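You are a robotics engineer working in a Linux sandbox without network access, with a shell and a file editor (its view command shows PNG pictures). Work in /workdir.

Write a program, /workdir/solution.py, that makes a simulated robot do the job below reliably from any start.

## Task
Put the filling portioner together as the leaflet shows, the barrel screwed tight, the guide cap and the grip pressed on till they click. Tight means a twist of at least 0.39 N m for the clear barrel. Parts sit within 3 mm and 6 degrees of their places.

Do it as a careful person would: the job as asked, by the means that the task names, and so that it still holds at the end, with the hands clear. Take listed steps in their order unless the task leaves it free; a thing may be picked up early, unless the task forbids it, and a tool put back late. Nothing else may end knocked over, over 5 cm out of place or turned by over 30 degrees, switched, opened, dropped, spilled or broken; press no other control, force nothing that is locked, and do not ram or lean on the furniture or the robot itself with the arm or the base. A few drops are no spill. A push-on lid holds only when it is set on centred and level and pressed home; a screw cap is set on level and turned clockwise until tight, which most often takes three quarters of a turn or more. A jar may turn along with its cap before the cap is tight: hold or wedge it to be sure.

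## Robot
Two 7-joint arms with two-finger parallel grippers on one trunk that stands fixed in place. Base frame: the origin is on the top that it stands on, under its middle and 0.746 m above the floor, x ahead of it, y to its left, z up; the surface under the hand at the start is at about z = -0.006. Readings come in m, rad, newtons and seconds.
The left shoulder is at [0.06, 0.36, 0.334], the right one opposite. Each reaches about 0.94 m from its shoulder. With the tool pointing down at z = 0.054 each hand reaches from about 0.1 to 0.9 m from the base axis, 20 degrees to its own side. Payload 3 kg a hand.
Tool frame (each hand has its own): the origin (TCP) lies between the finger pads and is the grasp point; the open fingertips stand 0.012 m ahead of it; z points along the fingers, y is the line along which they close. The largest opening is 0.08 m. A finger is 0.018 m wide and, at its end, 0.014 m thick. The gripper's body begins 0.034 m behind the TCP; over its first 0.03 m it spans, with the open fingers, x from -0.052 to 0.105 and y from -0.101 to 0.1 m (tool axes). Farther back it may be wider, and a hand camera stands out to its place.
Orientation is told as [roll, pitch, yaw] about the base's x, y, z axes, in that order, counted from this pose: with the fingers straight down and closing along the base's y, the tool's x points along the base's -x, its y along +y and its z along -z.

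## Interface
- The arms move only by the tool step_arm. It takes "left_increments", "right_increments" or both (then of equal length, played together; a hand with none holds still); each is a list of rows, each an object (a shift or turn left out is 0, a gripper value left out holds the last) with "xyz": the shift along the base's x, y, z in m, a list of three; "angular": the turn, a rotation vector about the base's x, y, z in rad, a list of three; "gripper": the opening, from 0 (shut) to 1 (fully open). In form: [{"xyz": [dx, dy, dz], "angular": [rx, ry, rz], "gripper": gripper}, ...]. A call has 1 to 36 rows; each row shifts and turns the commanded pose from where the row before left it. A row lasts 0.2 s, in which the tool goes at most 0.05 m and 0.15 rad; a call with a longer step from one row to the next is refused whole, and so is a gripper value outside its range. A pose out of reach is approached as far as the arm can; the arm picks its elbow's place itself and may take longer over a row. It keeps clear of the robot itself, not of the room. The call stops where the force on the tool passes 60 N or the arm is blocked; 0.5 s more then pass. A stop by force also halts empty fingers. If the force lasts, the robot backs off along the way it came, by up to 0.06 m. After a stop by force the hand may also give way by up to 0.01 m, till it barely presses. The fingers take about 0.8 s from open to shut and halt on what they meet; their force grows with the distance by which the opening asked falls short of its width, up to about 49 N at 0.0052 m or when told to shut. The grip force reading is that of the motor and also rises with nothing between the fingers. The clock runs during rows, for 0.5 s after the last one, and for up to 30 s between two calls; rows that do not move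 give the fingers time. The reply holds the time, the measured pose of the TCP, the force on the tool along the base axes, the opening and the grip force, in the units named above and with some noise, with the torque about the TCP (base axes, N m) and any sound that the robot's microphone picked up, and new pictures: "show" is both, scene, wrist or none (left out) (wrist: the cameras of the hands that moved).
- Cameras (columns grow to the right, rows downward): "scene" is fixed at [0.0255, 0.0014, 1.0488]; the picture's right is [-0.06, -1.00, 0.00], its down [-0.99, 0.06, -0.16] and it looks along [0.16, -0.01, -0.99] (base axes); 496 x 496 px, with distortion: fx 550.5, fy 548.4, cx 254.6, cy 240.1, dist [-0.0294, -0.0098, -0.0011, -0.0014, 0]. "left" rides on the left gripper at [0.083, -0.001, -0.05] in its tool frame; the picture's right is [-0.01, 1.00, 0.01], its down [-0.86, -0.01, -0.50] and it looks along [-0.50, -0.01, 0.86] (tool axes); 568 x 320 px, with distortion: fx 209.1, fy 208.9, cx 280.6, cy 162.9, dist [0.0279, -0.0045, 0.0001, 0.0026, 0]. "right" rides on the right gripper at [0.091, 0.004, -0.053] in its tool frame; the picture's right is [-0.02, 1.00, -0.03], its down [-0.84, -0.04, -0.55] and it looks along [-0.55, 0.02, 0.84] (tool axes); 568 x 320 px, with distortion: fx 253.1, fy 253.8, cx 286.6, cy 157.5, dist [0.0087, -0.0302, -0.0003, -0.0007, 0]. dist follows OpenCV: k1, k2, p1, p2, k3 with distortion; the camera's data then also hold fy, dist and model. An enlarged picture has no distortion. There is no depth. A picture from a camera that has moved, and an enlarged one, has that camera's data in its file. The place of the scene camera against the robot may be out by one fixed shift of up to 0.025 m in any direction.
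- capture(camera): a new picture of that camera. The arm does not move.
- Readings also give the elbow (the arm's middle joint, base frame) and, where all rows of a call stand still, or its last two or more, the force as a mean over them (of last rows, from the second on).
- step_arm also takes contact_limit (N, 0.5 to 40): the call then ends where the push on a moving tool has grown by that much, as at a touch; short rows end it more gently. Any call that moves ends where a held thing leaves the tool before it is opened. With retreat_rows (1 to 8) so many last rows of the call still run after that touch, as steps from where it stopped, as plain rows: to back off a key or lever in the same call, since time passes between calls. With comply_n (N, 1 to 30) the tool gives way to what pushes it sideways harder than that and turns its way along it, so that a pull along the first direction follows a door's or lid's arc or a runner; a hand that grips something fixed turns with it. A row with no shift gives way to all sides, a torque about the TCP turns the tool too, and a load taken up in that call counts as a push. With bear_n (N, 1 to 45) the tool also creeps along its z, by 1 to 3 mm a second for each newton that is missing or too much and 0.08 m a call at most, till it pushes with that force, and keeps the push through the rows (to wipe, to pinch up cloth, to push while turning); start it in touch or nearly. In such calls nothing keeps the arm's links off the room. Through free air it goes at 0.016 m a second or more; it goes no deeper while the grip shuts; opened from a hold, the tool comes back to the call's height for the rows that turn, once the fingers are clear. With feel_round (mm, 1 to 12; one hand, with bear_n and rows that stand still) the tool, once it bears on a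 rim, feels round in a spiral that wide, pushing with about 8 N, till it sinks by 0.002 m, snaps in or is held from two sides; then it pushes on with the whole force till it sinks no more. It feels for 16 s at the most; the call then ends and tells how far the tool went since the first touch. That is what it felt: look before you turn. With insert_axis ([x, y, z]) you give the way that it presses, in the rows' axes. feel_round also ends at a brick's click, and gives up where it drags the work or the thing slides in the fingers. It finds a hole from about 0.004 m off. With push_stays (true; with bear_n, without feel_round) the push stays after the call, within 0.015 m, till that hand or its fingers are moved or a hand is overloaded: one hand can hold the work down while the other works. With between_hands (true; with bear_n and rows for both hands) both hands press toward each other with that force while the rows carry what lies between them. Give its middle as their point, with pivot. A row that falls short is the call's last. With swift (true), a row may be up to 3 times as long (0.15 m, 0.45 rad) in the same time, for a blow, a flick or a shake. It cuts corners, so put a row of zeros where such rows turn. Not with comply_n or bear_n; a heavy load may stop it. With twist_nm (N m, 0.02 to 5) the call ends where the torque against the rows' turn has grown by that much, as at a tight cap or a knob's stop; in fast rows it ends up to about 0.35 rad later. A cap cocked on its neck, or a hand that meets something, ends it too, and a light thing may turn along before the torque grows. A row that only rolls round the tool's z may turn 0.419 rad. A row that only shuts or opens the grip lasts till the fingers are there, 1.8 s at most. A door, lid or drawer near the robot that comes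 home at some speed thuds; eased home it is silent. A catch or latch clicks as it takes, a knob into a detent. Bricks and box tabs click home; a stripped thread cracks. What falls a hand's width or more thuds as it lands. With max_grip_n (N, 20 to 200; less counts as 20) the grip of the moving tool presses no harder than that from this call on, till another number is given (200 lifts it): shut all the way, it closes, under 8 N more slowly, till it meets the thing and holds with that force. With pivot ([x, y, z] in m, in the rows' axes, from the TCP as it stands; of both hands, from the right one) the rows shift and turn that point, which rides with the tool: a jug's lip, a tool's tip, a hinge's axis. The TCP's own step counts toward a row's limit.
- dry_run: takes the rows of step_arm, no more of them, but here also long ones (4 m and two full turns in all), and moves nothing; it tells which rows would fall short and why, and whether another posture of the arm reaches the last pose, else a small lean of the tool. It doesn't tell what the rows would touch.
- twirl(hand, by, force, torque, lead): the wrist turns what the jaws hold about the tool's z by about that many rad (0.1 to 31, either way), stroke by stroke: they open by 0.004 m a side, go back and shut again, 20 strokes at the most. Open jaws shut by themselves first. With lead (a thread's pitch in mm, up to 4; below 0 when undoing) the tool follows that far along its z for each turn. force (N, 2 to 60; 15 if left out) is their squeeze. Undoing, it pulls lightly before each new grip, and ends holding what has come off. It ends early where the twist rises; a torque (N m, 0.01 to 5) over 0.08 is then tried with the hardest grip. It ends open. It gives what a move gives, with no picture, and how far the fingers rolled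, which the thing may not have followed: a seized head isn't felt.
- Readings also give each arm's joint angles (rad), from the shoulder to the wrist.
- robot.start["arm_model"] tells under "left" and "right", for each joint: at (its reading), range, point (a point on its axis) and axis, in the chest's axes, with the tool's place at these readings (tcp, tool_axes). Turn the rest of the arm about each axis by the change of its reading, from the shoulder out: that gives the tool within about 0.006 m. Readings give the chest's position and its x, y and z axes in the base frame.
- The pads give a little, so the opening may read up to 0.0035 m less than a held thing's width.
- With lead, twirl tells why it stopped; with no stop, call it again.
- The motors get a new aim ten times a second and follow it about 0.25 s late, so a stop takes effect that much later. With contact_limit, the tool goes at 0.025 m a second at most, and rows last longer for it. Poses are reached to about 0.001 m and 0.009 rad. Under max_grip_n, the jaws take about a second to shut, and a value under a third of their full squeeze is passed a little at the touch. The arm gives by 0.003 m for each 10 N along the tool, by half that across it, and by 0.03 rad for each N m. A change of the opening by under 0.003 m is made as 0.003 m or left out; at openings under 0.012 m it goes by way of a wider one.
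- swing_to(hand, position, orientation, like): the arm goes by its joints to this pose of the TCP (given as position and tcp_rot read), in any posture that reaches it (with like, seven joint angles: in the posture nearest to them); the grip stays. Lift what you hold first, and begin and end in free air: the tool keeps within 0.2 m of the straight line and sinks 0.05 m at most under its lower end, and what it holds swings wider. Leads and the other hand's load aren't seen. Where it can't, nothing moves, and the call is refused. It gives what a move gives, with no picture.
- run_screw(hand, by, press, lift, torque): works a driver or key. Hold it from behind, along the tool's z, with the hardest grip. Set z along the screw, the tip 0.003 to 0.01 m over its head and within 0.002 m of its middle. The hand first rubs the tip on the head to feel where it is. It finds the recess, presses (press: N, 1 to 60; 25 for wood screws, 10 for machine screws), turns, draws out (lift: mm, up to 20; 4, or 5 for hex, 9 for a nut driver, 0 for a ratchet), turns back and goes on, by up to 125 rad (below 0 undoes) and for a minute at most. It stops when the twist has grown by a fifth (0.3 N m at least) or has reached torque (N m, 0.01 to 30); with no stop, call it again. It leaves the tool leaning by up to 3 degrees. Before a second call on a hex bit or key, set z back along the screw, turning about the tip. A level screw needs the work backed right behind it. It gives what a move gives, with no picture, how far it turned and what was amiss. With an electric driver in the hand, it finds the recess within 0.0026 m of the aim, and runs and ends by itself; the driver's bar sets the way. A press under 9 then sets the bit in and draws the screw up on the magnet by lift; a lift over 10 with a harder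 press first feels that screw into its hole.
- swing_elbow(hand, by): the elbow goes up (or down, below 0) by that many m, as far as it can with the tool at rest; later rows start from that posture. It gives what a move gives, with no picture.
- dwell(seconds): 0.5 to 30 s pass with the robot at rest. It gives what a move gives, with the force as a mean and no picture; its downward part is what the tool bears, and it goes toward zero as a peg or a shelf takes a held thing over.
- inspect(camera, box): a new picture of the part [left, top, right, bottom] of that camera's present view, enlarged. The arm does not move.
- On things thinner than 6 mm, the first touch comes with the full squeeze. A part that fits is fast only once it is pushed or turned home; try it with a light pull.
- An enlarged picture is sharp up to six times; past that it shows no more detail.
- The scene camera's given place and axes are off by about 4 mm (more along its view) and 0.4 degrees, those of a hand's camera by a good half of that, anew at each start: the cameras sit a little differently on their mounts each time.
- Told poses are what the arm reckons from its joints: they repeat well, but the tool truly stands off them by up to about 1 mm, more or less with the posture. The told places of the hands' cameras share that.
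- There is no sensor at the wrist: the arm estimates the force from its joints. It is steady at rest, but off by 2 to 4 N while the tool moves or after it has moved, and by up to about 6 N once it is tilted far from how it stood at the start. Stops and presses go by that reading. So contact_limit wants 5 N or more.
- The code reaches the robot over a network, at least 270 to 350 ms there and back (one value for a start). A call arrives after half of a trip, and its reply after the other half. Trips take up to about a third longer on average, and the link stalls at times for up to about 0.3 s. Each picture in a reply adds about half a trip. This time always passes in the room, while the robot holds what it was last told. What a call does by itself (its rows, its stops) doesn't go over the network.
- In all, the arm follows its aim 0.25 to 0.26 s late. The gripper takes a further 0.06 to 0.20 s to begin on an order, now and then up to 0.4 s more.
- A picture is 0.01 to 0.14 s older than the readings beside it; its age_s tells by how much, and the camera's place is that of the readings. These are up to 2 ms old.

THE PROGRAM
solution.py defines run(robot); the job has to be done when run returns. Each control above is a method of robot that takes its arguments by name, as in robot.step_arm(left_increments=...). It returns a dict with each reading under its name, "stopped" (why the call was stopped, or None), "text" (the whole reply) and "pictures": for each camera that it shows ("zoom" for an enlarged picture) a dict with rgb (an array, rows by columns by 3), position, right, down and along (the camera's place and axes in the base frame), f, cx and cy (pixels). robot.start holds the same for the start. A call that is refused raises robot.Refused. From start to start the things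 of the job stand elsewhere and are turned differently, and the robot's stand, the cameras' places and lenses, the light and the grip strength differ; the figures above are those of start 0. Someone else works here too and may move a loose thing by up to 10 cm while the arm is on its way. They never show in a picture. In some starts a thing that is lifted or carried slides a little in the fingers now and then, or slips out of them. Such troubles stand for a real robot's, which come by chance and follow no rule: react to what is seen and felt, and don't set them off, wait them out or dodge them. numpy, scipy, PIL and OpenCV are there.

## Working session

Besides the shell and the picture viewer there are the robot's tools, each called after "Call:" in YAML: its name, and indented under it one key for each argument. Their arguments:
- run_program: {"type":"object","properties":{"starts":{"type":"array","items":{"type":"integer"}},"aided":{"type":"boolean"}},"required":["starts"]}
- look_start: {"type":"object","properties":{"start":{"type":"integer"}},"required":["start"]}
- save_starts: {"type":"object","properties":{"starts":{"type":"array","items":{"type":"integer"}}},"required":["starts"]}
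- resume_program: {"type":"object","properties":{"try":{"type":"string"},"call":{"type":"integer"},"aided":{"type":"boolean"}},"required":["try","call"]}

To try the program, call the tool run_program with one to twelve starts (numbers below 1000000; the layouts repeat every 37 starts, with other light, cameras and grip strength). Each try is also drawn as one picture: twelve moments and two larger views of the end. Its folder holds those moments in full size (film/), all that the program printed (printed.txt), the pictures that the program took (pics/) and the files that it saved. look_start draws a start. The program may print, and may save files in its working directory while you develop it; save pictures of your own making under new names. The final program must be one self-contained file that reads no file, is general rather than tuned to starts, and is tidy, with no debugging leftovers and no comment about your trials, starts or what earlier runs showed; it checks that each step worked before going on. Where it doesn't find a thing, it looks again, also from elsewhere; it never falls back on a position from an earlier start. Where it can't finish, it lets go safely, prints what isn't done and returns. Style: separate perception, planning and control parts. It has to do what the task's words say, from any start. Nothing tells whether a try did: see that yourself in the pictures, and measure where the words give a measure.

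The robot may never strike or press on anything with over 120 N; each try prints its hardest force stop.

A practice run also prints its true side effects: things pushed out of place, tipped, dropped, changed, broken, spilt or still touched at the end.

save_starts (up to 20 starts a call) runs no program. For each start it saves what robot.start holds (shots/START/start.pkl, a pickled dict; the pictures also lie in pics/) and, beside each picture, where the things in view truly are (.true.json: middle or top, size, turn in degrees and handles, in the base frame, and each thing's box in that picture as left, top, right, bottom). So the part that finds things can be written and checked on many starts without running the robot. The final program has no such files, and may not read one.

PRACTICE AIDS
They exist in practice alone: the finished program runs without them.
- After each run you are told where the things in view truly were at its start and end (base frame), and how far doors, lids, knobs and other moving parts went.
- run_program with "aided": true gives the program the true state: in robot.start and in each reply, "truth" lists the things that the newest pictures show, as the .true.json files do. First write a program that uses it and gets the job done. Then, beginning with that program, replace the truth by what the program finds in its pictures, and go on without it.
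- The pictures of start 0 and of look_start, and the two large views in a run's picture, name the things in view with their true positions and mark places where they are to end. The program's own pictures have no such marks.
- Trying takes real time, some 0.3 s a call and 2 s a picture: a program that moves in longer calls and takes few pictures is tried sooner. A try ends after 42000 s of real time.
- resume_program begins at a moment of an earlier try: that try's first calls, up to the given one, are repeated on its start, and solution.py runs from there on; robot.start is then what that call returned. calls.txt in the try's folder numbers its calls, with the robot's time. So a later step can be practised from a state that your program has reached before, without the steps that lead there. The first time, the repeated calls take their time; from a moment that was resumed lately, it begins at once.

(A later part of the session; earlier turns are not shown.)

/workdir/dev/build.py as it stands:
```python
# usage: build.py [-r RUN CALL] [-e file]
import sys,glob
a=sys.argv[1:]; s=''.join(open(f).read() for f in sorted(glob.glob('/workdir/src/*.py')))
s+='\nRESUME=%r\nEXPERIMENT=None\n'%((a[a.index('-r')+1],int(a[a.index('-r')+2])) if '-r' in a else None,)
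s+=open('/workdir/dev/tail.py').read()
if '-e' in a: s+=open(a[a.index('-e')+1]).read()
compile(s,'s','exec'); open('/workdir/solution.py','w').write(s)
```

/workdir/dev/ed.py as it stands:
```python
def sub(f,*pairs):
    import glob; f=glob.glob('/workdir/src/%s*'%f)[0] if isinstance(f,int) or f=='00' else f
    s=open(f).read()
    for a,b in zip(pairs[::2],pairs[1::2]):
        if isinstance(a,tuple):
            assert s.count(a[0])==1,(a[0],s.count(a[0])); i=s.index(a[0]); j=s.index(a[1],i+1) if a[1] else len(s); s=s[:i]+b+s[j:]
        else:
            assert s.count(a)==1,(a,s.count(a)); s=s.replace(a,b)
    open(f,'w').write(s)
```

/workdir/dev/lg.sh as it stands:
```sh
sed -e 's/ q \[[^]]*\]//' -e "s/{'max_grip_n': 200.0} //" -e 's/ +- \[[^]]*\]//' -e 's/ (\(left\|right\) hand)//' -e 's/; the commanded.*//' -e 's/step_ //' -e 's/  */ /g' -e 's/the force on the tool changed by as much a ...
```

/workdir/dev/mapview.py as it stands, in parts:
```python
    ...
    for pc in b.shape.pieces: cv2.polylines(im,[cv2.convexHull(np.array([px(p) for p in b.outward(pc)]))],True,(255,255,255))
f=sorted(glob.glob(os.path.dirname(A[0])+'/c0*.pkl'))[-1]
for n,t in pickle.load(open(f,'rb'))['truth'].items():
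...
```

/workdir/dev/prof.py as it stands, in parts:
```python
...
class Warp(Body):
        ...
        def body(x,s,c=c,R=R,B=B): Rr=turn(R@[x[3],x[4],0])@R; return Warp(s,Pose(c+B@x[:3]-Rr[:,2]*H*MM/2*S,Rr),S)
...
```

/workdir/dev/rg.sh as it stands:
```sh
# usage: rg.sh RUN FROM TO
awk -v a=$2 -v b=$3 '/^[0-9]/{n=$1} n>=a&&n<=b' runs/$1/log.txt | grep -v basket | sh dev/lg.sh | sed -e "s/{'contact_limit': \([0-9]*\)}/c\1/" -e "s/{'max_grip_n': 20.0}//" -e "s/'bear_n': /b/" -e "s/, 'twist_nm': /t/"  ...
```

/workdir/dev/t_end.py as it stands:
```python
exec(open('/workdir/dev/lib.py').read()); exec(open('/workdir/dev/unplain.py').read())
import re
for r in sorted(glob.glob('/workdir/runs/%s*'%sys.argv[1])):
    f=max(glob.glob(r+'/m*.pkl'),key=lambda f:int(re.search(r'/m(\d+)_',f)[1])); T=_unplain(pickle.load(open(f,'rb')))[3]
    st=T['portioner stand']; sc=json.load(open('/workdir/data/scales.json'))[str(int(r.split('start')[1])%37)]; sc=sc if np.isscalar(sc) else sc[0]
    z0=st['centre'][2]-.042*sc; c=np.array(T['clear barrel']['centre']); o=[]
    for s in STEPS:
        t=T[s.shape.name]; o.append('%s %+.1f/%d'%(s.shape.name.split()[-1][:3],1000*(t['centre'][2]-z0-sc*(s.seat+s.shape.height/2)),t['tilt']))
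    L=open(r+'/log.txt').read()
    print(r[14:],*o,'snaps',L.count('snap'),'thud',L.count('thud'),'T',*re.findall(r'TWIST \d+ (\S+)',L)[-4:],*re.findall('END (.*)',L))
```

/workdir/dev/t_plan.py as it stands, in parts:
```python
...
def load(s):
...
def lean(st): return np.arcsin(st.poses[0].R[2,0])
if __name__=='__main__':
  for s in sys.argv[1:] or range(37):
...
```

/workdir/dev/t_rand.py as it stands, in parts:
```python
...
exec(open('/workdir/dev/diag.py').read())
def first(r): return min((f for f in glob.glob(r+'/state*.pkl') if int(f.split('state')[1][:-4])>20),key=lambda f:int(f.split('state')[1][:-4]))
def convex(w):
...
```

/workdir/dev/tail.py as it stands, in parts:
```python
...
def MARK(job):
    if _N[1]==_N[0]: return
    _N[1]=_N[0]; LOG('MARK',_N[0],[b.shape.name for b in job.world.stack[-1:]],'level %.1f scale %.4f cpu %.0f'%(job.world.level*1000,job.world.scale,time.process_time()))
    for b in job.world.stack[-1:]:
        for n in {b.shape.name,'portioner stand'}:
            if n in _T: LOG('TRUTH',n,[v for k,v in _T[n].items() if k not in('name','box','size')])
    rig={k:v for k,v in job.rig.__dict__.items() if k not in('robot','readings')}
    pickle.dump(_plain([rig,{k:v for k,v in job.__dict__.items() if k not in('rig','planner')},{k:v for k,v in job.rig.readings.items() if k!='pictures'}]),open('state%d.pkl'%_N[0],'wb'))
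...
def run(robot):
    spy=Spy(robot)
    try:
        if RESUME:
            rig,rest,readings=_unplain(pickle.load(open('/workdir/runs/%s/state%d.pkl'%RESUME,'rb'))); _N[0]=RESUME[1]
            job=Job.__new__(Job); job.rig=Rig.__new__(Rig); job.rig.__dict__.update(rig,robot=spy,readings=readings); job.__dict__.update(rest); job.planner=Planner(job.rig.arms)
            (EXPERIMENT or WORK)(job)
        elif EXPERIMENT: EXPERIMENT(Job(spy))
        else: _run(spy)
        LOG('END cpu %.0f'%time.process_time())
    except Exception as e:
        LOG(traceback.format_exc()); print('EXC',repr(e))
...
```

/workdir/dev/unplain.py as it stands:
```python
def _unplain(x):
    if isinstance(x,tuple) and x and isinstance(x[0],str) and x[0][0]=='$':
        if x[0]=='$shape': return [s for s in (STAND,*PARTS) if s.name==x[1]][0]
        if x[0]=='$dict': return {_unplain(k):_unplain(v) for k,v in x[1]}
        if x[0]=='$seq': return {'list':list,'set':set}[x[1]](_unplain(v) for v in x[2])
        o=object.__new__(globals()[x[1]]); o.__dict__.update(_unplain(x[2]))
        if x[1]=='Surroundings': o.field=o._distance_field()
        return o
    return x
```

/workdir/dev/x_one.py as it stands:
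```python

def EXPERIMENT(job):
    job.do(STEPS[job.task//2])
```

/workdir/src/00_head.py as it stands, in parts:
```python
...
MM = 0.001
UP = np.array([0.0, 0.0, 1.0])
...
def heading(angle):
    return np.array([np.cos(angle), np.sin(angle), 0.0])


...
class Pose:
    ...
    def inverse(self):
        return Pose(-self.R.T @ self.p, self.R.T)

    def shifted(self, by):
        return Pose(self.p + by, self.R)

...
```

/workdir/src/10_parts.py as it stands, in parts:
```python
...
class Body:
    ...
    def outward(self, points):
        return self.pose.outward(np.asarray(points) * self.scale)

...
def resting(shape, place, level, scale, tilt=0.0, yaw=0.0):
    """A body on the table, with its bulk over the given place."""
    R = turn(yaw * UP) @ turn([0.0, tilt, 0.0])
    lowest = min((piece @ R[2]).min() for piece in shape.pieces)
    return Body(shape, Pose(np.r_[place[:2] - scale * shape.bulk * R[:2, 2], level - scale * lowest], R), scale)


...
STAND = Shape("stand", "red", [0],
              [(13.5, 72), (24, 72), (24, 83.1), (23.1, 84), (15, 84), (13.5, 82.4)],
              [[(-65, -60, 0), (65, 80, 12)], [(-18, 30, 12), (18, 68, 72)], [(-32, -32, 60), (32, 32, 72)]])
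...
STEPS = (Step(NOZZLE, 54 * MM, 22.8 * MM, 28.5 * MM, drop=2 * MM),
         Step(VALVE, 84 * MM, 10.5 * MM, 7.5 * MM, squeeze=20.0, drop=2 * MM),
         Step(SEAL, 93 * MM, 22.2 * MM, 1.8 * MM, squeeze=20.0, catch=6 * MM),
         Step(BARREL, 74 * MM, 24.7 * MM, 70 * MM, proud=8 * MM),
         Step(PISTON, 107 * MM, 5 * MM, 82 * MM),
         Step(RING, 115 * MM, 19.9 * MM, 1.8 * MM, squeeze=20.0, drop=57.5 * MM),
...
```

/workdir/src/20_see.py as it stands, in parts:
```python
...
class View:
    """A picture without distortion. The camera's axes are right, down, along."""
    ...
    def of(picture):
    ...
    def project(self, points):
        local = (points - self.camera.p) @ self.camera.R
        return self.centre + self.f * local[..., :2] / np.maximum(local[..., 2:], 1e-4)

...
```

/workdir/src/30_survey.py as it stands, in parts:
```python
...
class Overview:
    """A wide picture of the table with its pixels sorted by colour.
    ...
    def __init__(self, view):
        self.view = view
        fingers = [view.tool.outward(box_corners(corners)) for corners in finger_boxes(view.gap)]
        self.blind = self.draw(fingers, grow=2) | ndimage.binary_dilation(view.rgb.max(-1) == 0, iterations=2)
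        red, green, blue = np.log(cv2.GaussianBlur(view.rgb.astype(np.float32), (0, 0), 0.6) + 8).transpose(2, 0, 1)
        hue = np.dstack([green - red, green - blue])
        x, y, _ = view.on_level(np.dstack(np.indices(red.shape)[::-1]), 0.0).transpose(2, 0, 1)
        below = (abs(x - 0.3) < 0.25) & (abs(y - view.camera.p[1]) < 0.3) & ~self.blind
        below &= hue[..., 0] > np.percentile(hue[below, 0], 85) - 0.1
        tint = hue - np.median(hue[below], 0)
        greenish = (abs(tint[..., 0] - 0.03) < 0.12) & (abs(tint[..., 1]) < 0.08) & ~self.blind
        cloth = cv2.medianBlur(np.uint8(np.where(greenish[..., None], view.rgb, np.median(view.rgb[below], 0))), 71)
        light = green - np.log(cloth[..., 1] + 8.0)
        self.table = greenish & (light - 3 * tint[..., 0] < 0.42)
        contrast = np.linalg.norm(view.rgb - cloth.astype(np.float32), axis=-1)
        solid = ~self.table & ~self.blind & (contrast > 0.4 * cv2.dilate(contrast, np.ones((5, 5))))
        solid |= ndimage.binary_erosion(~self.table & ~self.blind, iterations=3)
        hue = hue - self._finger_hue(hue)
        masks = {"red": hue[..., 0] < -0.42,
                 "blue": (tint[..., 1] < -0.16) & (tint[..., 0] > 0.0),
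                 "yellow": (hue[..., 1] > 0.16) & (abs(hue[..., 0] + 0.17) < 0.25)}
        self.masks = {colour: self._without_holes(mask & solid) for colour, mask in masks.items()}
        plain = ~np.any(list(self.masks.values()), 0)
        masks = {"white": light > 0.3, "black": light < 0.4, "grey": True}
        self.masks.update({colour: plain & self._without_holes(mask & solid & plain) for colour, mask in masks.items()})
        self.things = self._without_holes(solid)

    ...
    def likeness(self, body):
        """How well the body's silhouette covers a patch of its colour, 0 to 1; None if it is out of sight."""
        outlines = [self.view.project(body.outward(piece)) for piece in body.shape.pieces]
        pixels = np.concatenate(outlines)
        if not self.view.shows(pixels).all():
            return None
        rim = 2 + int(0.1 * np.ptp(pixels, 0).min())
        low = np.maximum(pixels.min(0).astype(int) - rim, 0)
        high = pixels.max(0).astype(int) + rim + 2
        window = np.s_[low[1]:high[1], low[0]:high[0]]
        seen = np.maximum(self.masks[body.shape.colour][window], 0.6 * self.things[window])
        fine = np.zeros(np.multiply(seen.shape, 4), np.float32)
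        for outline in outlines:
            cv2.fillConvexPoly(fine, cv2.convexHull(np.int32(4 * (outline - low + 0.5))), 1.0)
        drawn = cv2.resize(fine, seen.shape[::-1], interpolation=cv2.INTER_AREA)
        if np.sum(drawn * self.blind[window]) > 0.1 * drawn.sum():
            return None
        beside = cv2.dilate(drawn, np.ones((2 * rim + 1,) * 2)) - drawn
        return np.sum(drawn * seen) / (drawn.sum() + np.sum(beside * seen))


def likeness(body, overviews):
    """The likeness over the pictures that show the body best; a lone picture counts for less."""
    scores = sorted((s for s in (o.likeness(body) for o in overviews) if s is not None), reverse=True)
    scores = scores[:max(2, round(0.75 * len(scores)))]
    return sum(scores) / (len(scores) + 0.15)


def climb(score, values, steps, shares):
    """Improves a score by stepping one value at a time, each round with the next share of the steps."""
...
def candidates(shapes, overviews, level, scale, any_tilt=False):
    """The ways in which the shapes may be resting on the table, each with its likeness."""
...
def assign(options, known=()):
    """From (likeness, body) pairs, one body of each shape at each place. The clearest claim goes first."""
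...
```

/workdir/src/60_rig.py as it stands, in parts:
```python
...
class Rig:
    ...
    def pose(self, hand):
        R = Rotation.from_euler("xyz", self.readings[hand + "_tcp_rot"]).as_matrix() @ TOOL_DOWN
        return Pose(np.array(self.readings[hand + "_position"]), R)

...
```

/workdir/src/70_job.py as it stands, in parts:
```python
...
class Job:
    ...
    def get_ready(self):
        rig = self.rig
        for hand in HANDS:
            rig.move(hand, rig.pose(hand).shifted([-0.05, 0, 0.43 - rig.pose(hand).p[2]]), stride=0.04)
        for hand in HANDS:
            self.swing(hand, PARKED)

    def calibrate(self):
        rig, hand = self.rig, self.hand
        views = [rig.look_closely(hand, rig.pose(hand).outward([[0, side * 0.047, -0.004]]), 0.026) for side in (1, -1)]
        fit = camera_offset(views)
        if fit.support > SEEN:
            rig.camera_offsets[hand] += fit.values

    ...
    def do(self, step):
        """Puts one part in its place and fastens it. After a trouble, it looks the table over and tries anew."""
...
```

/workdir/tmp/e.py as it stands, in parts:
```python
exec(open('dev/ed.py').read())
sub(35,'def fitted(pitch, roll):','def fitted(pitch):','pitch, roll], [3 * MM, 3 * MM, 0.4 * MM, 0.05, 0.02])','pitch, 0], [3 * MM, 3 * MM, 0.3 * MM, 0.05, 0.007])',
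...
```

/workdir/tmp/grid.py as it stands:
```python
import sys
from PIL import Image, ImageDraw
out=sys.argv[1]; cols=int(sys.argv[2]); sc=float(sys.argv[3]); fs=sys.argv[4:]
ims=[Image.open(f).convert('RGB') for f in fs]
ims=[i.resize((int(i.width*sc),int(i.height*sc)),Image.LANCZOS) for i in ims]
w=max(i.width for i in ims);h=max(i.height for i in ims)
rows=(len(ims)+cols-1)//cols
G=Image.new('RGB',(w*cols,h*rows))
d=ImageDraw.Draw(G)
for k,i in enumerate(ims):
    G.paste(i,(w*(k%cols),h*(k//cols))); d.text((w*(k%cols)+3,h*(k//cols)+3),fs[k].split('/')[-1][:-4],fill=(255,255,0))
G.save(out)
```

Call:
resume_program:
  try: "043_start106"
  call: 129
  aided: true

```text
start 106: the program ran to its end; ended at 377 s after 50 calls; force stops 0; side effects: none; picture: runs/045_start106/film.png
truly, at the start (base frame, m): portioner stand middle [0.183, 0.007, 0.034], turned -96.0 degrees; steel nozzle middle [0.317, 0.032, 0.011], turned 173.0 degrees; red valve middle [0.413, 0.137, 0.0], turned 121.0 degrees; white seal ring middle [0.174, 0.359, -0.004], turned -81.0 degrees; piston middle [0.156, -0.207, 0.045], turned 167.0 degrees; blue piston ring middle [0.072, -0.24, -0.005], turned -73.0 degrees; brass portion sleeve middle [0.367, 0.067, 0.0], turned -67.0 degrees; clear barrel middle [0.148, 0.195, 0.019], turned 125.0 degrees; black guide cap middle [0.309, -0.266, -0.001], turned -110.0 degrees; red piston grip middle [0.224, -0.267, 0.007], turned -159.0 degrees; portioner leaflet middle [0.59, 0.005, 0.119], turned -91.0 degrees; drying block middle [0.29, 0.2, 0.008], turned -103.0 degrees; small bamboo basket middle [0.435, -0.618, 0.015], turned -94.0 degrees; small bamboo basket middle [0.203, -0.544, 0.015], turned -43.0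 degrees
truly, at the end (base frame, m): portioner stand middle [0.183, 0.007, 0.034], turned -96.0 degrees; steel nozzle middle [0.173, 0.007, 0.066], turned -127.0 degrees; red valve middle [0.173, 0.007, 0.086], turned 30.0 degrees; white seal ring middle [0.173, 0.007, 0.09], turned -13.0 degrees; piston middle [0.156, -0.207, 0.045], turned 167.0 degrees; blue piston ring middle [0.072, -0.24, -0.005], turned -73.0 degrees; brass portion sleeve middle [0.367, 0.067, 0.0], turned -67.0 degrees; clear barrel middle [0.148, 0.195, 0.019], turned 125.0 degrees; black guide cap middle [0.309, -0.266, -0.001], turned -110.0 degrees; red piston grip middle [0.224, -0.267, 0.007], turned -159.0 degrees; drying block middle [0.29, 0.2, 0.008], turned -103.0 degrees; portioner leaflet middle [0.59, 0.005, 0.119], turned -91.0 degrees
```

```bash
cd /workdir && sh dev/rg.sh 045_start106 141 150 200 | grep -v swing
```

```text
142 r 303.4 [185.5 361.4 120.9] [ 0. -0.59 2.88] F [1.5,0.8,0.0] T 0.05 gap 0.0 41.3 
143 r 308.3 c10 [185.1 361.4 20.5] [ 0. -0.59 2.88] F [0.5,0.1,1.0] T 0.15 gap 0.0 40.6 
144 r 310.6 c8 [185.6 361.7 15.6] [ 0. -0.59 2.88] F [1.0,0.6,1.1] T 0.05 gap 0.0 40.5 stopped in row 5: touch
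 # LOWER -0.5
145 r 312.1 [186.3 362.3 15.4] [-0. -0.59 2.88] F [2.0,0.5,6.3] T 0.05 gap 0.0 40.8 
 # MOVED white seal ring [0.175,0.361,-0.004] [0.253,0.382,-0.004] 0
146 r 317.4 c25 [266.3 384.5 15.5] [-0. -0.59 2.88] F [-0.3,-1.2,9.3] T -0.06 gap 0.0 40.5 
147 r 318.6 c10 [265.6 383.2 18.7] [ 0. -0.58 2.88] F [1.1,0.4,0.1] T 0.04 gap 0.0 40.4 
148 r 320.3 [185.4 361.3 20.4] [-0. -0.59 2.88] F [2.6,1.7,-0.8] T 0.23 gap 0.0 40.3 
149 r 322.2 [185.7 361.7 121.1] [ 0. -0.59 2.88] F [0.6,0.1,-1.9] T -0.06 gap 0.0 40.9 
```

```bash
cd /workdir; cp -r src /tmp/src_bak4; cat src/*.py > solution.py; python3 -c "import ast;ast.parse(open('solution.py').read())"; wc solution.py
```

```text
  2130  12199 105487 solution.py
```

Call:
run_program:
  starts: [86,88,89]

```text
start 86: the program ran to its end; ended at 1394 s after 642 calls; force stops 0; side effects: none; picture: runs/046_start86/film.png
truly, at the start (base frame, m): portioner stand middle [0.255, -0.095, 0.032], turned 91.0 degrees; steel nozzle middle [0.425, 0.286, 0.01], turned -39.0 degrees; red valve middle [0.347, -0.013, 0.0], turned -93.0 degrees; white seal ring middle [0.415, 0.114, -0.005], turned 157.0 degrees; piston middle [0.478, -0.051, 0.043], turned -112.0 degrees; blue piston ring middle [0.5, -0.364, -0.005], turned -60.0 degrees; brass portion sleeve middle [0.412, 0.046, 0.0], turned -173.0 degrees; clear barrel middle [0.16, 0.204, 0.018], turned -84.0 degrees; black guide cap middle [0.09, -0.188, -0.001], turned 119.0 degrees; red piston grip middle [0.369, -0.072, 0.006], turned -109.0 degrees; portioner leaflet middle [0.61, -0.01, 0.12], turned -86.0 degrees; small bamboo basket middle [0.336, -0.639, 0.018], turned 19.0 degrees; drying block middle [0.292, 0.167, 0.007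], turned -67.0 degrees
truly, at the end (base frame, m): portioner stand middle [0.255, -0.095, 0.032], turned 91.0 degrees; steel nozzle middle [0.416, -0.182, 0.01], turned 10.0 degrees; red valve middle [0.347, -0.013, 0.0], turned -93.0 degrees; white seal ring middle [0.415, 0.114, -0.005], turned 157.0 degrees; piston middle [0.478, -0.051, 0.043], turned -112.0 degrees; blue piston ring middle [0.5, -0.364, -0.005], turned -60.0 degrees; brass portion sleeve middle [0.412, 0.046, 0.0], turned -173.0 degrees; clear barrel middle [0.16, 0.204, 0.018], turned -84.0 degrees; black guide cap middle [0.09, -0.188, -0.001], turned 119.0 degrees; red piston grip middle [0.369, -0.072, 0.006], turned -109.0 degrees; portioner leaflet middle [0.61, -0.01, 0.12], turned -86.0 degrees; drying block middle [0.292, 0.167, 0.007], turned -67.0 degrees
Stopped: the stand isn't seen where it should be. Not fitted: steel nozzle, red valve, white seal ring, clear barrel, piston, blue piston ring, black guide cap, brass portion sleeve, red piston grip

start 88: the program ran to its end; ended at 859 s after 471 calls; force stops 2, the hardest at 73 N; side effects: none; picture: runs/046_start88/film.png
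truly, at the start (base frame, m): portioner stand middle [0.311, 0.036, 0.041], turned -111.0 degrees; steel nozzle middle [0.296, -0.223, 0.018], turned 166.0 degrees; red valve middle [0.377, -0.117, 0.008], turned -159.0 degrees; white seal ring middle [0.181, 0.171, 0.004], turned -129.0 degrees; piston middle [0.469, 0.071, 0.053], turned -23.0 degrees; blue piston ring middle [0.123, 0.107, 0.004], turned -54.0 degrees; brass portion sleeve middle [0.463, 0.173, 0.008], turned -50.0 degrees; clear barrel middle [0.376, 0.456, 0.027], turned 168.0 degrees; black guide cap middle [0.422, -0.219, 0.007], turned 34.0 degrees; red piston grip middle [0.413, 0.27, 0.015], turned 105.0 degrees; portioner leaflet middle [0.594, 0.082, 0.123], turned -90.0 degrees; drying block middle [0.285, 0.349, 0.031], turned -106.0 degrees; small bamboo basket middle [0.365, -0.421, 0.024], turned -90.0 degrees
truly, at the end (base frame, m): portioner stand middle [0.309, 0.035, 0.041], turned -110.0 degrees; piston middle [0.301, 0.038, 0.159], turned 51.0 degrees; blue piston ring middle [0.3, 0.038, 0.118], turned -33.0 degrees; brass portion sleeve middle [0.301, 0.037, 0.19], turned 172.0 degrees; clear barrel middle [0.3, 0.038, 0.123], turned -106.0 degrees; black guide cap middle [0.3, 0.038, 0.173], turned 15.0 degrees; red piston grip middle [0.301, 0.038, 0.217], turned 117.0 degrees; portioner leaflet middle [0.594, 0.082, 0.123], turned -90.0 degrees; drying block middle [0.285, 0.349, 0.031], turned -106.0 degrees

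start 89: the program ran to its end; ended at 677 s after 362 calls; force stops 1, the hardest at 60 N; side effects: none; picture: runs/046_start89/film.png
truly, at the start (base frame, m): portioner stand middle [0.338, -0.121, 0.041], turned 59.0 degrees; steel nozzle middle [0.439, -0.445, 0.018], turned -159.0 degrees; red valve middle [0.213, -0.229, 0.007], turned 7.0 degrees; white seal ring middle [0.466, 0.05, 0.003], turned -82.0 degrees; piston middle [0.166, -0.13, 0.052], turned 149.0 degrees; blue piston ring middle [0.295, -0.287, 0.003], turned -105.0 degrees; brass portion sleeve middle [0.245, -0.059, 0.007], turned -34.0 degrees; black guide cap middle [0.313, -0.354, 0.006], turned -83.0 degrees; red piston grip middle [0.132, 0.086, 0.014], turned 58.0 degrees; portioner leaflet middle [0.62, -0.112, 0.139], turned -93.0 degrees; small bamboo basket middle [0.324, -0.678, 0.025], turned -69.0 degrees; small bamboo basket middle [0.497, -0.787, 0.025], turned -49.0 degrees; drying block middle [0.331, 0.113, 0.015], turned -114.0 degrees
truly, at the end (base frame, m): portioner stand middle [0.338, -0.119, 0.041], turned 57.0 degrees; white seal ring middle [0.347, -0.125, 0.096], turned -160.0 degrees; piston middle [0.347, -0.125, 0.159], turned 176.0 degrees; blue piston ring middle [0.347, -0.125, 0.118], turned -108.0 degrees; brass portion sleeve middle [0.347, -0.125, 0.191], turned -35.0 degrees; clear barrel middle [0.346, -0.125, 0.122], turned 32.0 degrees; black guide cap middle [0.347, -0.125, 0.174], turned -128.0 degrees; red piston grip middle [0.347, -0.125, 0.216], turned 61.0 degrees; portioner leaflet middle [0.62, -0.112, 0.139], turned -93.0 degrees; drying block middle [0.331, 0.113, 0.015], turned -114.0 degrees
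```

```bash
cd /workdir; cat > dev/x_first.py <<'E'

def EXPERIMENT(job):
    job.ATTEMPTS=2; job.get_ready(); job.do(STEPS[0])
E
python3 dev/build.py -e dev/x_first.py
```

```text
(no output)
```

Call:
run_program:
  starts: [86]
  aided: true

```text
start 86: the program ran to its end; ended at 260 s after 116 calls; force stops 0; side effects: filling nozzle is still touched; picture: runs/047_start86/film.png
truly, at the start (base frame, m): portioner stand middle [0.255, -0.095, 0.032], turned 91.0 degrees; steel nozzle middle [0.425, 0.286, 0.01], turned -39.0 degrees; red valve middle [0.347, -0.013, 0.0], turned -93.0 degrees; white seal ring middle [0.415, 0.114, -0.005], turned 157.0 degrees; piston middle [0.478, -0.051, 0.043], turned -112.0 degrees; blue piston ring middle [0.5, -0.364, -0.005], turned -60.0 degrees; brass portion sleeve middle [0.412, 0.046, 0.0], turned -173.0 degrees; clear barrel middle [0.16, 0.204, 0.018], turned -84.0 degrees; black guide cap middle [0.09, -0.188, -0.001], turned 119.0 degrees; red piston grip middle [0.369, -0.072, 0.006], turned -109.0 degrees; portioner leaflet middle [0.61, -0.01, 0.12], turned -86.0 degrees; small bamboo basket middle [0.336, -0.639, 0.018], turned 19.0 degrees; drying block middle [0.292, 0.167, 0.007], turned -67.0 degrees
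truly, at the end (base frame, m): portioner stand middle [0.255, -0.095, 0.032], turned 91.0 degrees; red valve middle [0.347, -0.013, 0.0], turned -93.0 degrees; white seal ring middle [0.415, 0.114, -0.005], turned 157.0 degrees; piston middle [0.478, -0.051, 0.043], turned -112.0 degrees; blue piston ring middle [0.5, -0.364, -0.005], turned -60.0 degrees; brass portion sleeve middle [0.412, 0.046, 0.0], turned -173.0 degrees; clear barrel middle [0.16, 0.204, 0.018], turned -84.0 degrees; black guide cap middle [0.09, -0.188, -0.001], turned 119.0 degrees; red piston grip middle [0.369, -0.072, 0.006], turned -109.0 degrees; drying block middle [0.292, 0.167, 0.007], turned -67.0 degrees; portioner leaflet middle [0.61, -0.01, 0.12], turned -86.0 degrees
T 54 the stand isn't seen where it should be
T 115 the stand isn't seen where it should be
EXC Trouble("the stand isn't seen where it should be")
```

```bash
cd /workdir && grep "#" runs/047_start86/log.txt | cut -c1-220 | head -30;  python3 tmp/grid.py tmp/a.png 2 0.9 runs/047_start86/m*stand*.jpg
```

```text
  # MARK 4 [] level -4.0 scale 1.0000 cpu 3
  # calib [1.13 2.05 0.76] sup 0.77
  # calib [0.51 4.55 0.77] sup 0.61
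  # SURVEY 10 stand 0.83 t0 e-1; ring 0.77 t0 e7; cap 0.84 t0 e5; nozzle 0.82 t0 e5; barrel 0.81 t94 e6; ring 0.81 t0 e6; sleeve 0.65 t0 e5; grip 0.68 t0 e6; piston 0.66 t0 e5; valve 0.71 t180 e5;
  # SURVEY 15 stand 0.83 t0 e-1; ring 0.74 t0 e7; cap 0.87 t0 e5; nozzle 0.84 t0 e5; barrel 0.81 t94 e6; ring 0.81 t0 e6; sleeve 0.66 t0 e5; grip 0.68 t0 e6; piston 0.65 t0 e5; valve 0.71 t180 e5;
  # MARK 43 ['stand'] level -4.0 scale 0.9610 cpu 41
  # TRUTH portioner stand [[0.255, -0.095, 0.032], 91.0, 0, [-0.009, 0.073]]
  # PLAN steel nozzle tilt 0 left lean 0.00 -> 0.00 seated cost 0.3
  # measure loose steel nozzle [-0.94 -0.57 -2.57 -7.22] tilt 0 sup 0.89 scale 0.9540 bottom -6.4 ERR [-2.13  0.81  2.17] 0
  # measure loose steel nozzle [ 0.24 -0.31 -0.64  0.91] tilt 0 sup 0.86 scale 0.9549 bottom -7.1 ERR [-1.88  0.5   1.53] 0
  # measure held steel nozzle [-0.42  0.66  0.19 13.35] tilt 1 sup 0.94 scale 0.9551 bottom 148.0 ERR [-0.78  1.42  0.75] 0
  # measure stack stand [13.05 -0.27 -0.72 -1.39] tilt 0 sup 0.33 scale 0.9537 bottom -7.7 ERR  
  # TROUBLE 54 the stand isn't seen where it should be ['seat', 'insert', 'measure_stack', 'measure']
  # measure held steel nozzle [ 0.07 -0.02 -0.    0.09] tilt 0 sup 0.92 scale 0.9551 bottom 66.0 ERR [-0.74  0.72  1.64] 1
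  # LOWER -1.8
  # SURVEY 15 stand 0.83 t0 e-1; ring 0.74 t0 e5; cap 0.88 t0 e3; barrel 0.81 t94 e3; ring 0.85 t0 e3; sleeve 0.72 t0 e2; grip 0.71 t0 e4; piston 0.67 t0 e3; nozzle 0.87 t0 e2; valve 0.73 t180 e2;
  # MARK 97 ['stand'] level -7.0 scale 0.9551 cpu 62
  # TRUTH portioner stand [[0.255, -0.095, 0.032], 91.0, 0, [-0.009, 0.073]]
  # measure ident0 steel nozzle [0. 0. 0. 0.] tilt 0 sup 0.90 scale 0.9650 bottom -9.3 ERR [-0.5   0.93 -0.43] 0
  # measure ident1 steel nozzle [0. 0. 0. 0.] tilt 0 sup 0.90 scale 0.9650 bottom -9.3 ERR [-0.5   0.93 -0.43] 0
  # PLAN steel nozzle tilt 0 left lean 0.00 -> 0.00 seated cost 0.4
  # measure loose steel nozzle [1.18 0.57 0.49 1.36] tilt 0 sup 0.96 scale 0.9564 bottom -6.6 ERR [0.68 1.5  2.09] 0
  # measure loose steel nozzle [-0.46 -0.39 -1.24  4.08] tilt 0 sup 0.95 scale 0.9603 bottom -7.9 ERR [0.22 1.11 0.85] 0
  # measure held steel nozzle [-0.41  0.66  0.11 14.27] tilt 1 sup 0.99 scale 0.9576 bottom 144.4 ERR [0.37 0.25 1.18] 0
  # measure stack stand [13.81 -3.55 -0.01  0.  ] tilt 0 sup 0.28 scale 0.9576 bottom -7.5 ERR  
  # TROUBLE 115 the stand isn't seen where it should be ['seat', 'insert', 'measure_stack', 'measure']
  # Traceback (most recent call last):
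```

View /workdir/tmp/a.png

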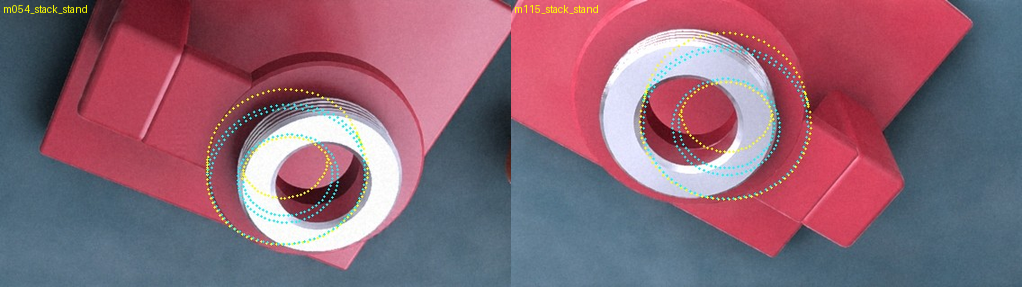

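```bash
cd /workdir && cat > dev/t_stand.py <<'E'
exec(open('/workdir/dev/lib.py').read()); exec(open('/workdir/dev/unplain.py').read())
import re
def first(r):
    f=min((f for f in glob.glob(r+'/state*.pkl') if int(f.split('state')[1][:-4])>20),key=lambda f:int(f.split('state')[1][:-4])); n=int(f.split('state')[1][:-4])
    rig,rest,rd=_unplain(pickle.load(open(f,'rb'))); O=[]
    for c in sorted(glob.glob(r+'/c0*.pkl')):
        if int(c.split('/c')[-1][:3])>n: break
        p=pickle.load(open(c,'rb')); h='left' if 'left' in c else 'right'; v=View.of(p); tool=v.camera@rig['mounts'][h].inverse()
        O.append(Overview(replace(v,camera=v.camera.shifted(tool.R@rig['camera_offsets'][h]),tool=tool,gap=0.08)))
    return rest['world'],O,p['truth']
runs={}
for r in sorted(glob.glob('/workdir/runs/0[234]*')):
    if glob.glob(r+'/c00*.pkl') and len(glob.glob(r+'/state*.pkl'))>1 and int(r[14:17])>=27: runs[r.split('start')[1]]=r
if __name__=='__main__':
  for r in list(runs.values())[int(sys.argv[1])::2]:
    try: w,O,T=first(r)
    except Exception as e: print(r,repr(e)); continue
    t=T['portioner stand']; yaw=np.radians(t['yaw']); neck=np.array(t['centre'])-0.01*heading(yaw+np.pi/2)
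    t0=time.time(); b=assign(candidates([STAND],O[:10],-4*MM,1.0))[STAND]; t0=time.time()-t0; y=np.arctan2(b.pose.R[1,0],b.pose.R[0,0])
    sc=[]
    for k in range(4):
        a=yaw+k*np.pi/2; c=np.array(t['centre'])-0.01*heading(a+np.pi/2)
        sc.append(climb(lambda v:likeness(resting(STAND,v[:2],-4*MM,v[3],0,v[2]),O[:10]),[*c[:2],a,b.scale],[4*MM,4*MM,.12,.03],(1,.5,.25))[0])
    print(r[14:],'err %.0f mm %.0f deg'%(1000*np.linalg.norm((b.pose.p-neck)[:2]),np.degrees((y-yaw+np.pi)%(2*np.pi)-np.pi)),np.array(sc),'%.3f'%(b.scale/json.load(open('data/scales.json'))[str(int(r.split('start')[1])%37)]),'%.0fs'%t0,flush=True)
E
export OMP_NUM_THREADS=1; (python3 dev/t_stand.py 0 > tmp/o0 2>&1 &  python3 dev/t_stand.py 1 > tmp/o1 2>&1; wait); cat tmp/o0 tmp/o1
```

```text
027_start15 err 1 mm -1 deg [0.871 0.787 0.854 0.796] 1.027 3s
027_start23 err 3 mm 0 deg [0.838 0.764 0.826 0.766] 1.020 2s
033_start26 err 3 mm -0 deg [0.858 0.765 0.848 0.769] 1.024 2s
040_start28 err 3 mm -0 deg [0.851 0.78  0.833 0.783] 0.991 2s
034_start30 err 2 mm -0 deg [0.852 0.804 0.837 0.802] 1.014 2s
027_start34 err 3 mm -0 deg [0.856 0.776 0.845 0.776] 1.013 2s
030_start7 err 2 mm -0 deg [0.819 0.766 0.81  0.771] 1.038 2s
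034_start76 err 3 mm 1 deg [0.829 0.767 0.821 0.763] 1.013 2s
038_start83 err 2 mm 0 deg [0.89  0.805 0.875 0.809] 1.019 2s
034_start91 err 3 mm 0 deg [0.872 0.805 0.853 0.81 ] 1.027 2s
043_start106 err 2 mm 0 deg [0.886 0.796 0.869 0.795] 1.018 2s
040_start75 err 2 mm -0 deg [0.862 0.795 0.855 0.794] 1.038 2s
043_start78 err 2 mm 1 deg [0.866 0.804 0.852 0.793] 1.021 2s
043_start85 err 1 mm -0 deg [0.867 0.78  0.857 0.773] 1.038 1s
038_start22 err 2 mm -0 deg [0.857 0.777 0.848 0.781] 1.015 2s
027_start25 err 1 mm 0 deg [0.89  0.793 0.874 0.793] 1.029 2s
027_start27 err 4 mm 0 deg [0.861 0.785 0.85  0.782] 1.020 1s
030_start29 err 5 mm 0 deg [0.851 0.769 0.839 0.766] 1.021 2s
034_start33 err 1 mm 0 deg [0.844 0.77  0.819 0.77 ] 1.028 2s
033_start36 err 1 mm -0 deg [0.863 0.796 0.856 0.791] 1.020 2s
033_start8 err 3 mm 1 deg [0.852 0.763 0.84  0.757] 1.006 2s
034_start81 err 5 mm -0 deg [0.82  0.768 0.812 0.771] 1.045 2s
034_start87 err 1 mm 0 deg [0.879 0.818 0.866 0.807] 1.040 1s
034_start93 err 2 mm -0 deg [0.866 0.79  0.85  0.792] 1.030 1s
040_start74 err 1 mm -0 deg [0.88  0.82  0.86  0.811] 1.016 3s
043_start77 err 1 mm 1 deg [0.835 0.77  0.811 0.76 ] 0.999 1s
043_start84 err 2 mm 0 deg [0.889 0.808 0.866 0.809] 1.015 2s
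047_start86 err 23 mm 179 deg [0.841 0.796 0.843 0.8  ] 1.008 2s
```

```bash
cd /workdir && python3 - <<'E'
exec(open('dev/ed.py').read())
sub(30,'''        masks = {"red": hue[..., 0] < -0.42,
''','''        self.red = hue[..., 0] < -0.42
        masks = {"red": self.red,
''','''        return np.sum(drawn * seen) / (drawn.sum() + np.sum(beside * seen))
''','''        score = np.sum(drawn * seen) / (drawn.sum() + np.sum(beside * seen))
        return score - 0.15 * self._red_on_neck(body) if body.shape is STAND else score

    def _red_on_neck(self, stand):
        """The stand's outline hardly shows which way round it is. Its steel neck does."""
        ring = stand.outward([19 * MM * heading(angle) + STAND.height * UP for angle in np.arange(24) * np.pi / 12])
        u, v = np.round(self.view.project(ring)).astype(int).T
        return self.red[v, u].mean()
''')
E
cat >> dev/t_stand.py <<'E'
    late=[int(n) for n in re.findall(r'SURVEY.*\n.*MARK (\d+)',open(r+'/log.txt').read())][1:]
    if late:
        n=late[-1]; rig,rest,rd=_unplain(pickle.load(open(r+'/state%d.pkl'%n,'rb'))); O=[]; w=rest['world']
        for c in [c for c in sorted(glob.glob(r+'/c[0-9]*.pkl')) if n-45<int(c.split('/c')[-1][:3])<=n]:
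            p=pickle.load(open(c,'rb')); h='left' if 'left' in c else 'right'; v=View.of(p); tool=v.camera@rig['mounts'][h].inverse()
            O.append(Overview(replace(v,camera=v.camera.shifted(tool.R@rig['camera_offsets'][h]),tool=tool,gap=0.08)))
        t=p['truth']['portioner stand']; yaw=np.radians(t['yaw']); neck=np.array(t['centre'])-0.01*heading(yaw+np.pi/2)
        b=assign(candidates([STAND],O,w.level,w.scale))[STAND]
        print('    late',len(w.stack),'err %.0f mm'%(1000*np.linalg.norm((b.pose.p-neck)[:2])),'%.2f'%likeness(b,O),flush=True)
E
export OMP_NUM_THREADS=1; (python3 dev/t_stand.py 0 > tmp/o0 2>&1 &  python3 dev/t_stand.py 1 > tmp/o1 2>&1; wait); cat tmp/o0 tmp/o1 | tr '\n' '|' | sed 's/|    late/ late/g' | tr '|' '\n' | cut -c5-
```

```text
start15 err 1 mm -1 deg [0.871 0.742 0.749 0.751] 1.027 3s
start23 err 2 mm -1 deg [0.838 0.714 0.737 0.711] 1.013 2s late 10 err 4 mm 0.78
start26 err 3 mm -0 deg [0.858 0.749 0.749 0.734] 1.024 2s late 1 err 4 mm 0.86
start28 err 2 mm -0 deg [0.851 0.717 0.736 0.738] 0.999 2s late 5 err 3 mm 0.76
start30 err 2 mm -0 deg [0.852 0.771 0.743 0.747] 1.014 3s
start34 err 3 mm -0 deg [0.856 0.753 0.754 0.694] 1.013 3s
start7 err 2 mm -0 deg [0.819 0.731 0.706 0.726] 1.038 2s late 3 err 4 mm 0.81
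start76 err 3 mm 1 deg [0.829 0.735 0.724 0.708] 1.020 3s
start83 err 2 mm 0 deg [0.89  0.756 0.774 0.743] 1.019 2s
start91 err 3 mm 0 deg [0.872 0.742 0.75  0.78 ] 1.027 3s late 6 err 3 mm 0.80
start106 err 2 mm 0 deg [0.885 0.754 0.773 0.74 ] 1.018 3s late 3 err 2 mm 0.88
start75 err 2 mm -0 deg [0.862 0.767 0.755 0.75 ] 1.038 2s late 1 err 3 mm 0.87
start78 err 2 mm 1 deg [0.866 0.724 0.757 0.72 ] 1.021 2s
start85 err 1 mm -0 deg [0.867 0.703 0.752 0.746] 1.038 1s
start22 err 2 mm -0 deg [0.857 0.745 0.759 0.741] 1.015 2s late 4 err 2 mm 0.86
start25 err 1 mm 0 deg [0.89  0.733 0.776 0.756] 1.029 2s late 2 err 1 mm 0.87
start27 err 4 mm 0 deg [0.86  0.715 0.751 0.747] 1.005 1s late 4 err 3 mm 0.83
start29 err 4 mm -0 deg [0.851 0.745 0.749 0.737] 1.014 2s late 3 err 4 mm 0.85
start33 err 1 mm 0 deg [0.844 0.757 0.734 0.734] 1.028 2s
start36 err 1 mm -0 deg [0.863 0.778 0.769 0.75 ] 1.020 2s
start8 err 3 mm 1 deg [0.852 0.736 0.755 0.735] 1.006 3s late 1 err 3 mm 0.84
start81 err 5 mm -0 deg [0.82  0.753 0.709 0.72 ] 1.045 2s
start87 err 1 mm 0 deg [0.879 0.778 0.755 0.757] 1.040 2s late 3 err 2 mm 0.86
start93 err 2 mm -0 deg [0.863 0.742 0.762 0.755] 1.030 2s
start74 err 1 mm -0 deg [0.88  0.775 0.761 0.761] 1.016 4s
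start77 err 1 mm 1 deg [0.833 0.727 0.722 0.713] 0.999 2s late 8 err 3 mm 0.76
start84 err 2 mm 0 deg [0.889 0.755 0.768 0.785] 1.015 3s late 1 err 1 mm 0.89
start86 err 3 mm -1 deg [0.839 0.72  0.756 0.734] 1.008 2s late 1 err 3 mm 0.85
```

```bash
cd /workdir; python3 dev/build.py
```

```text
(no output)
```

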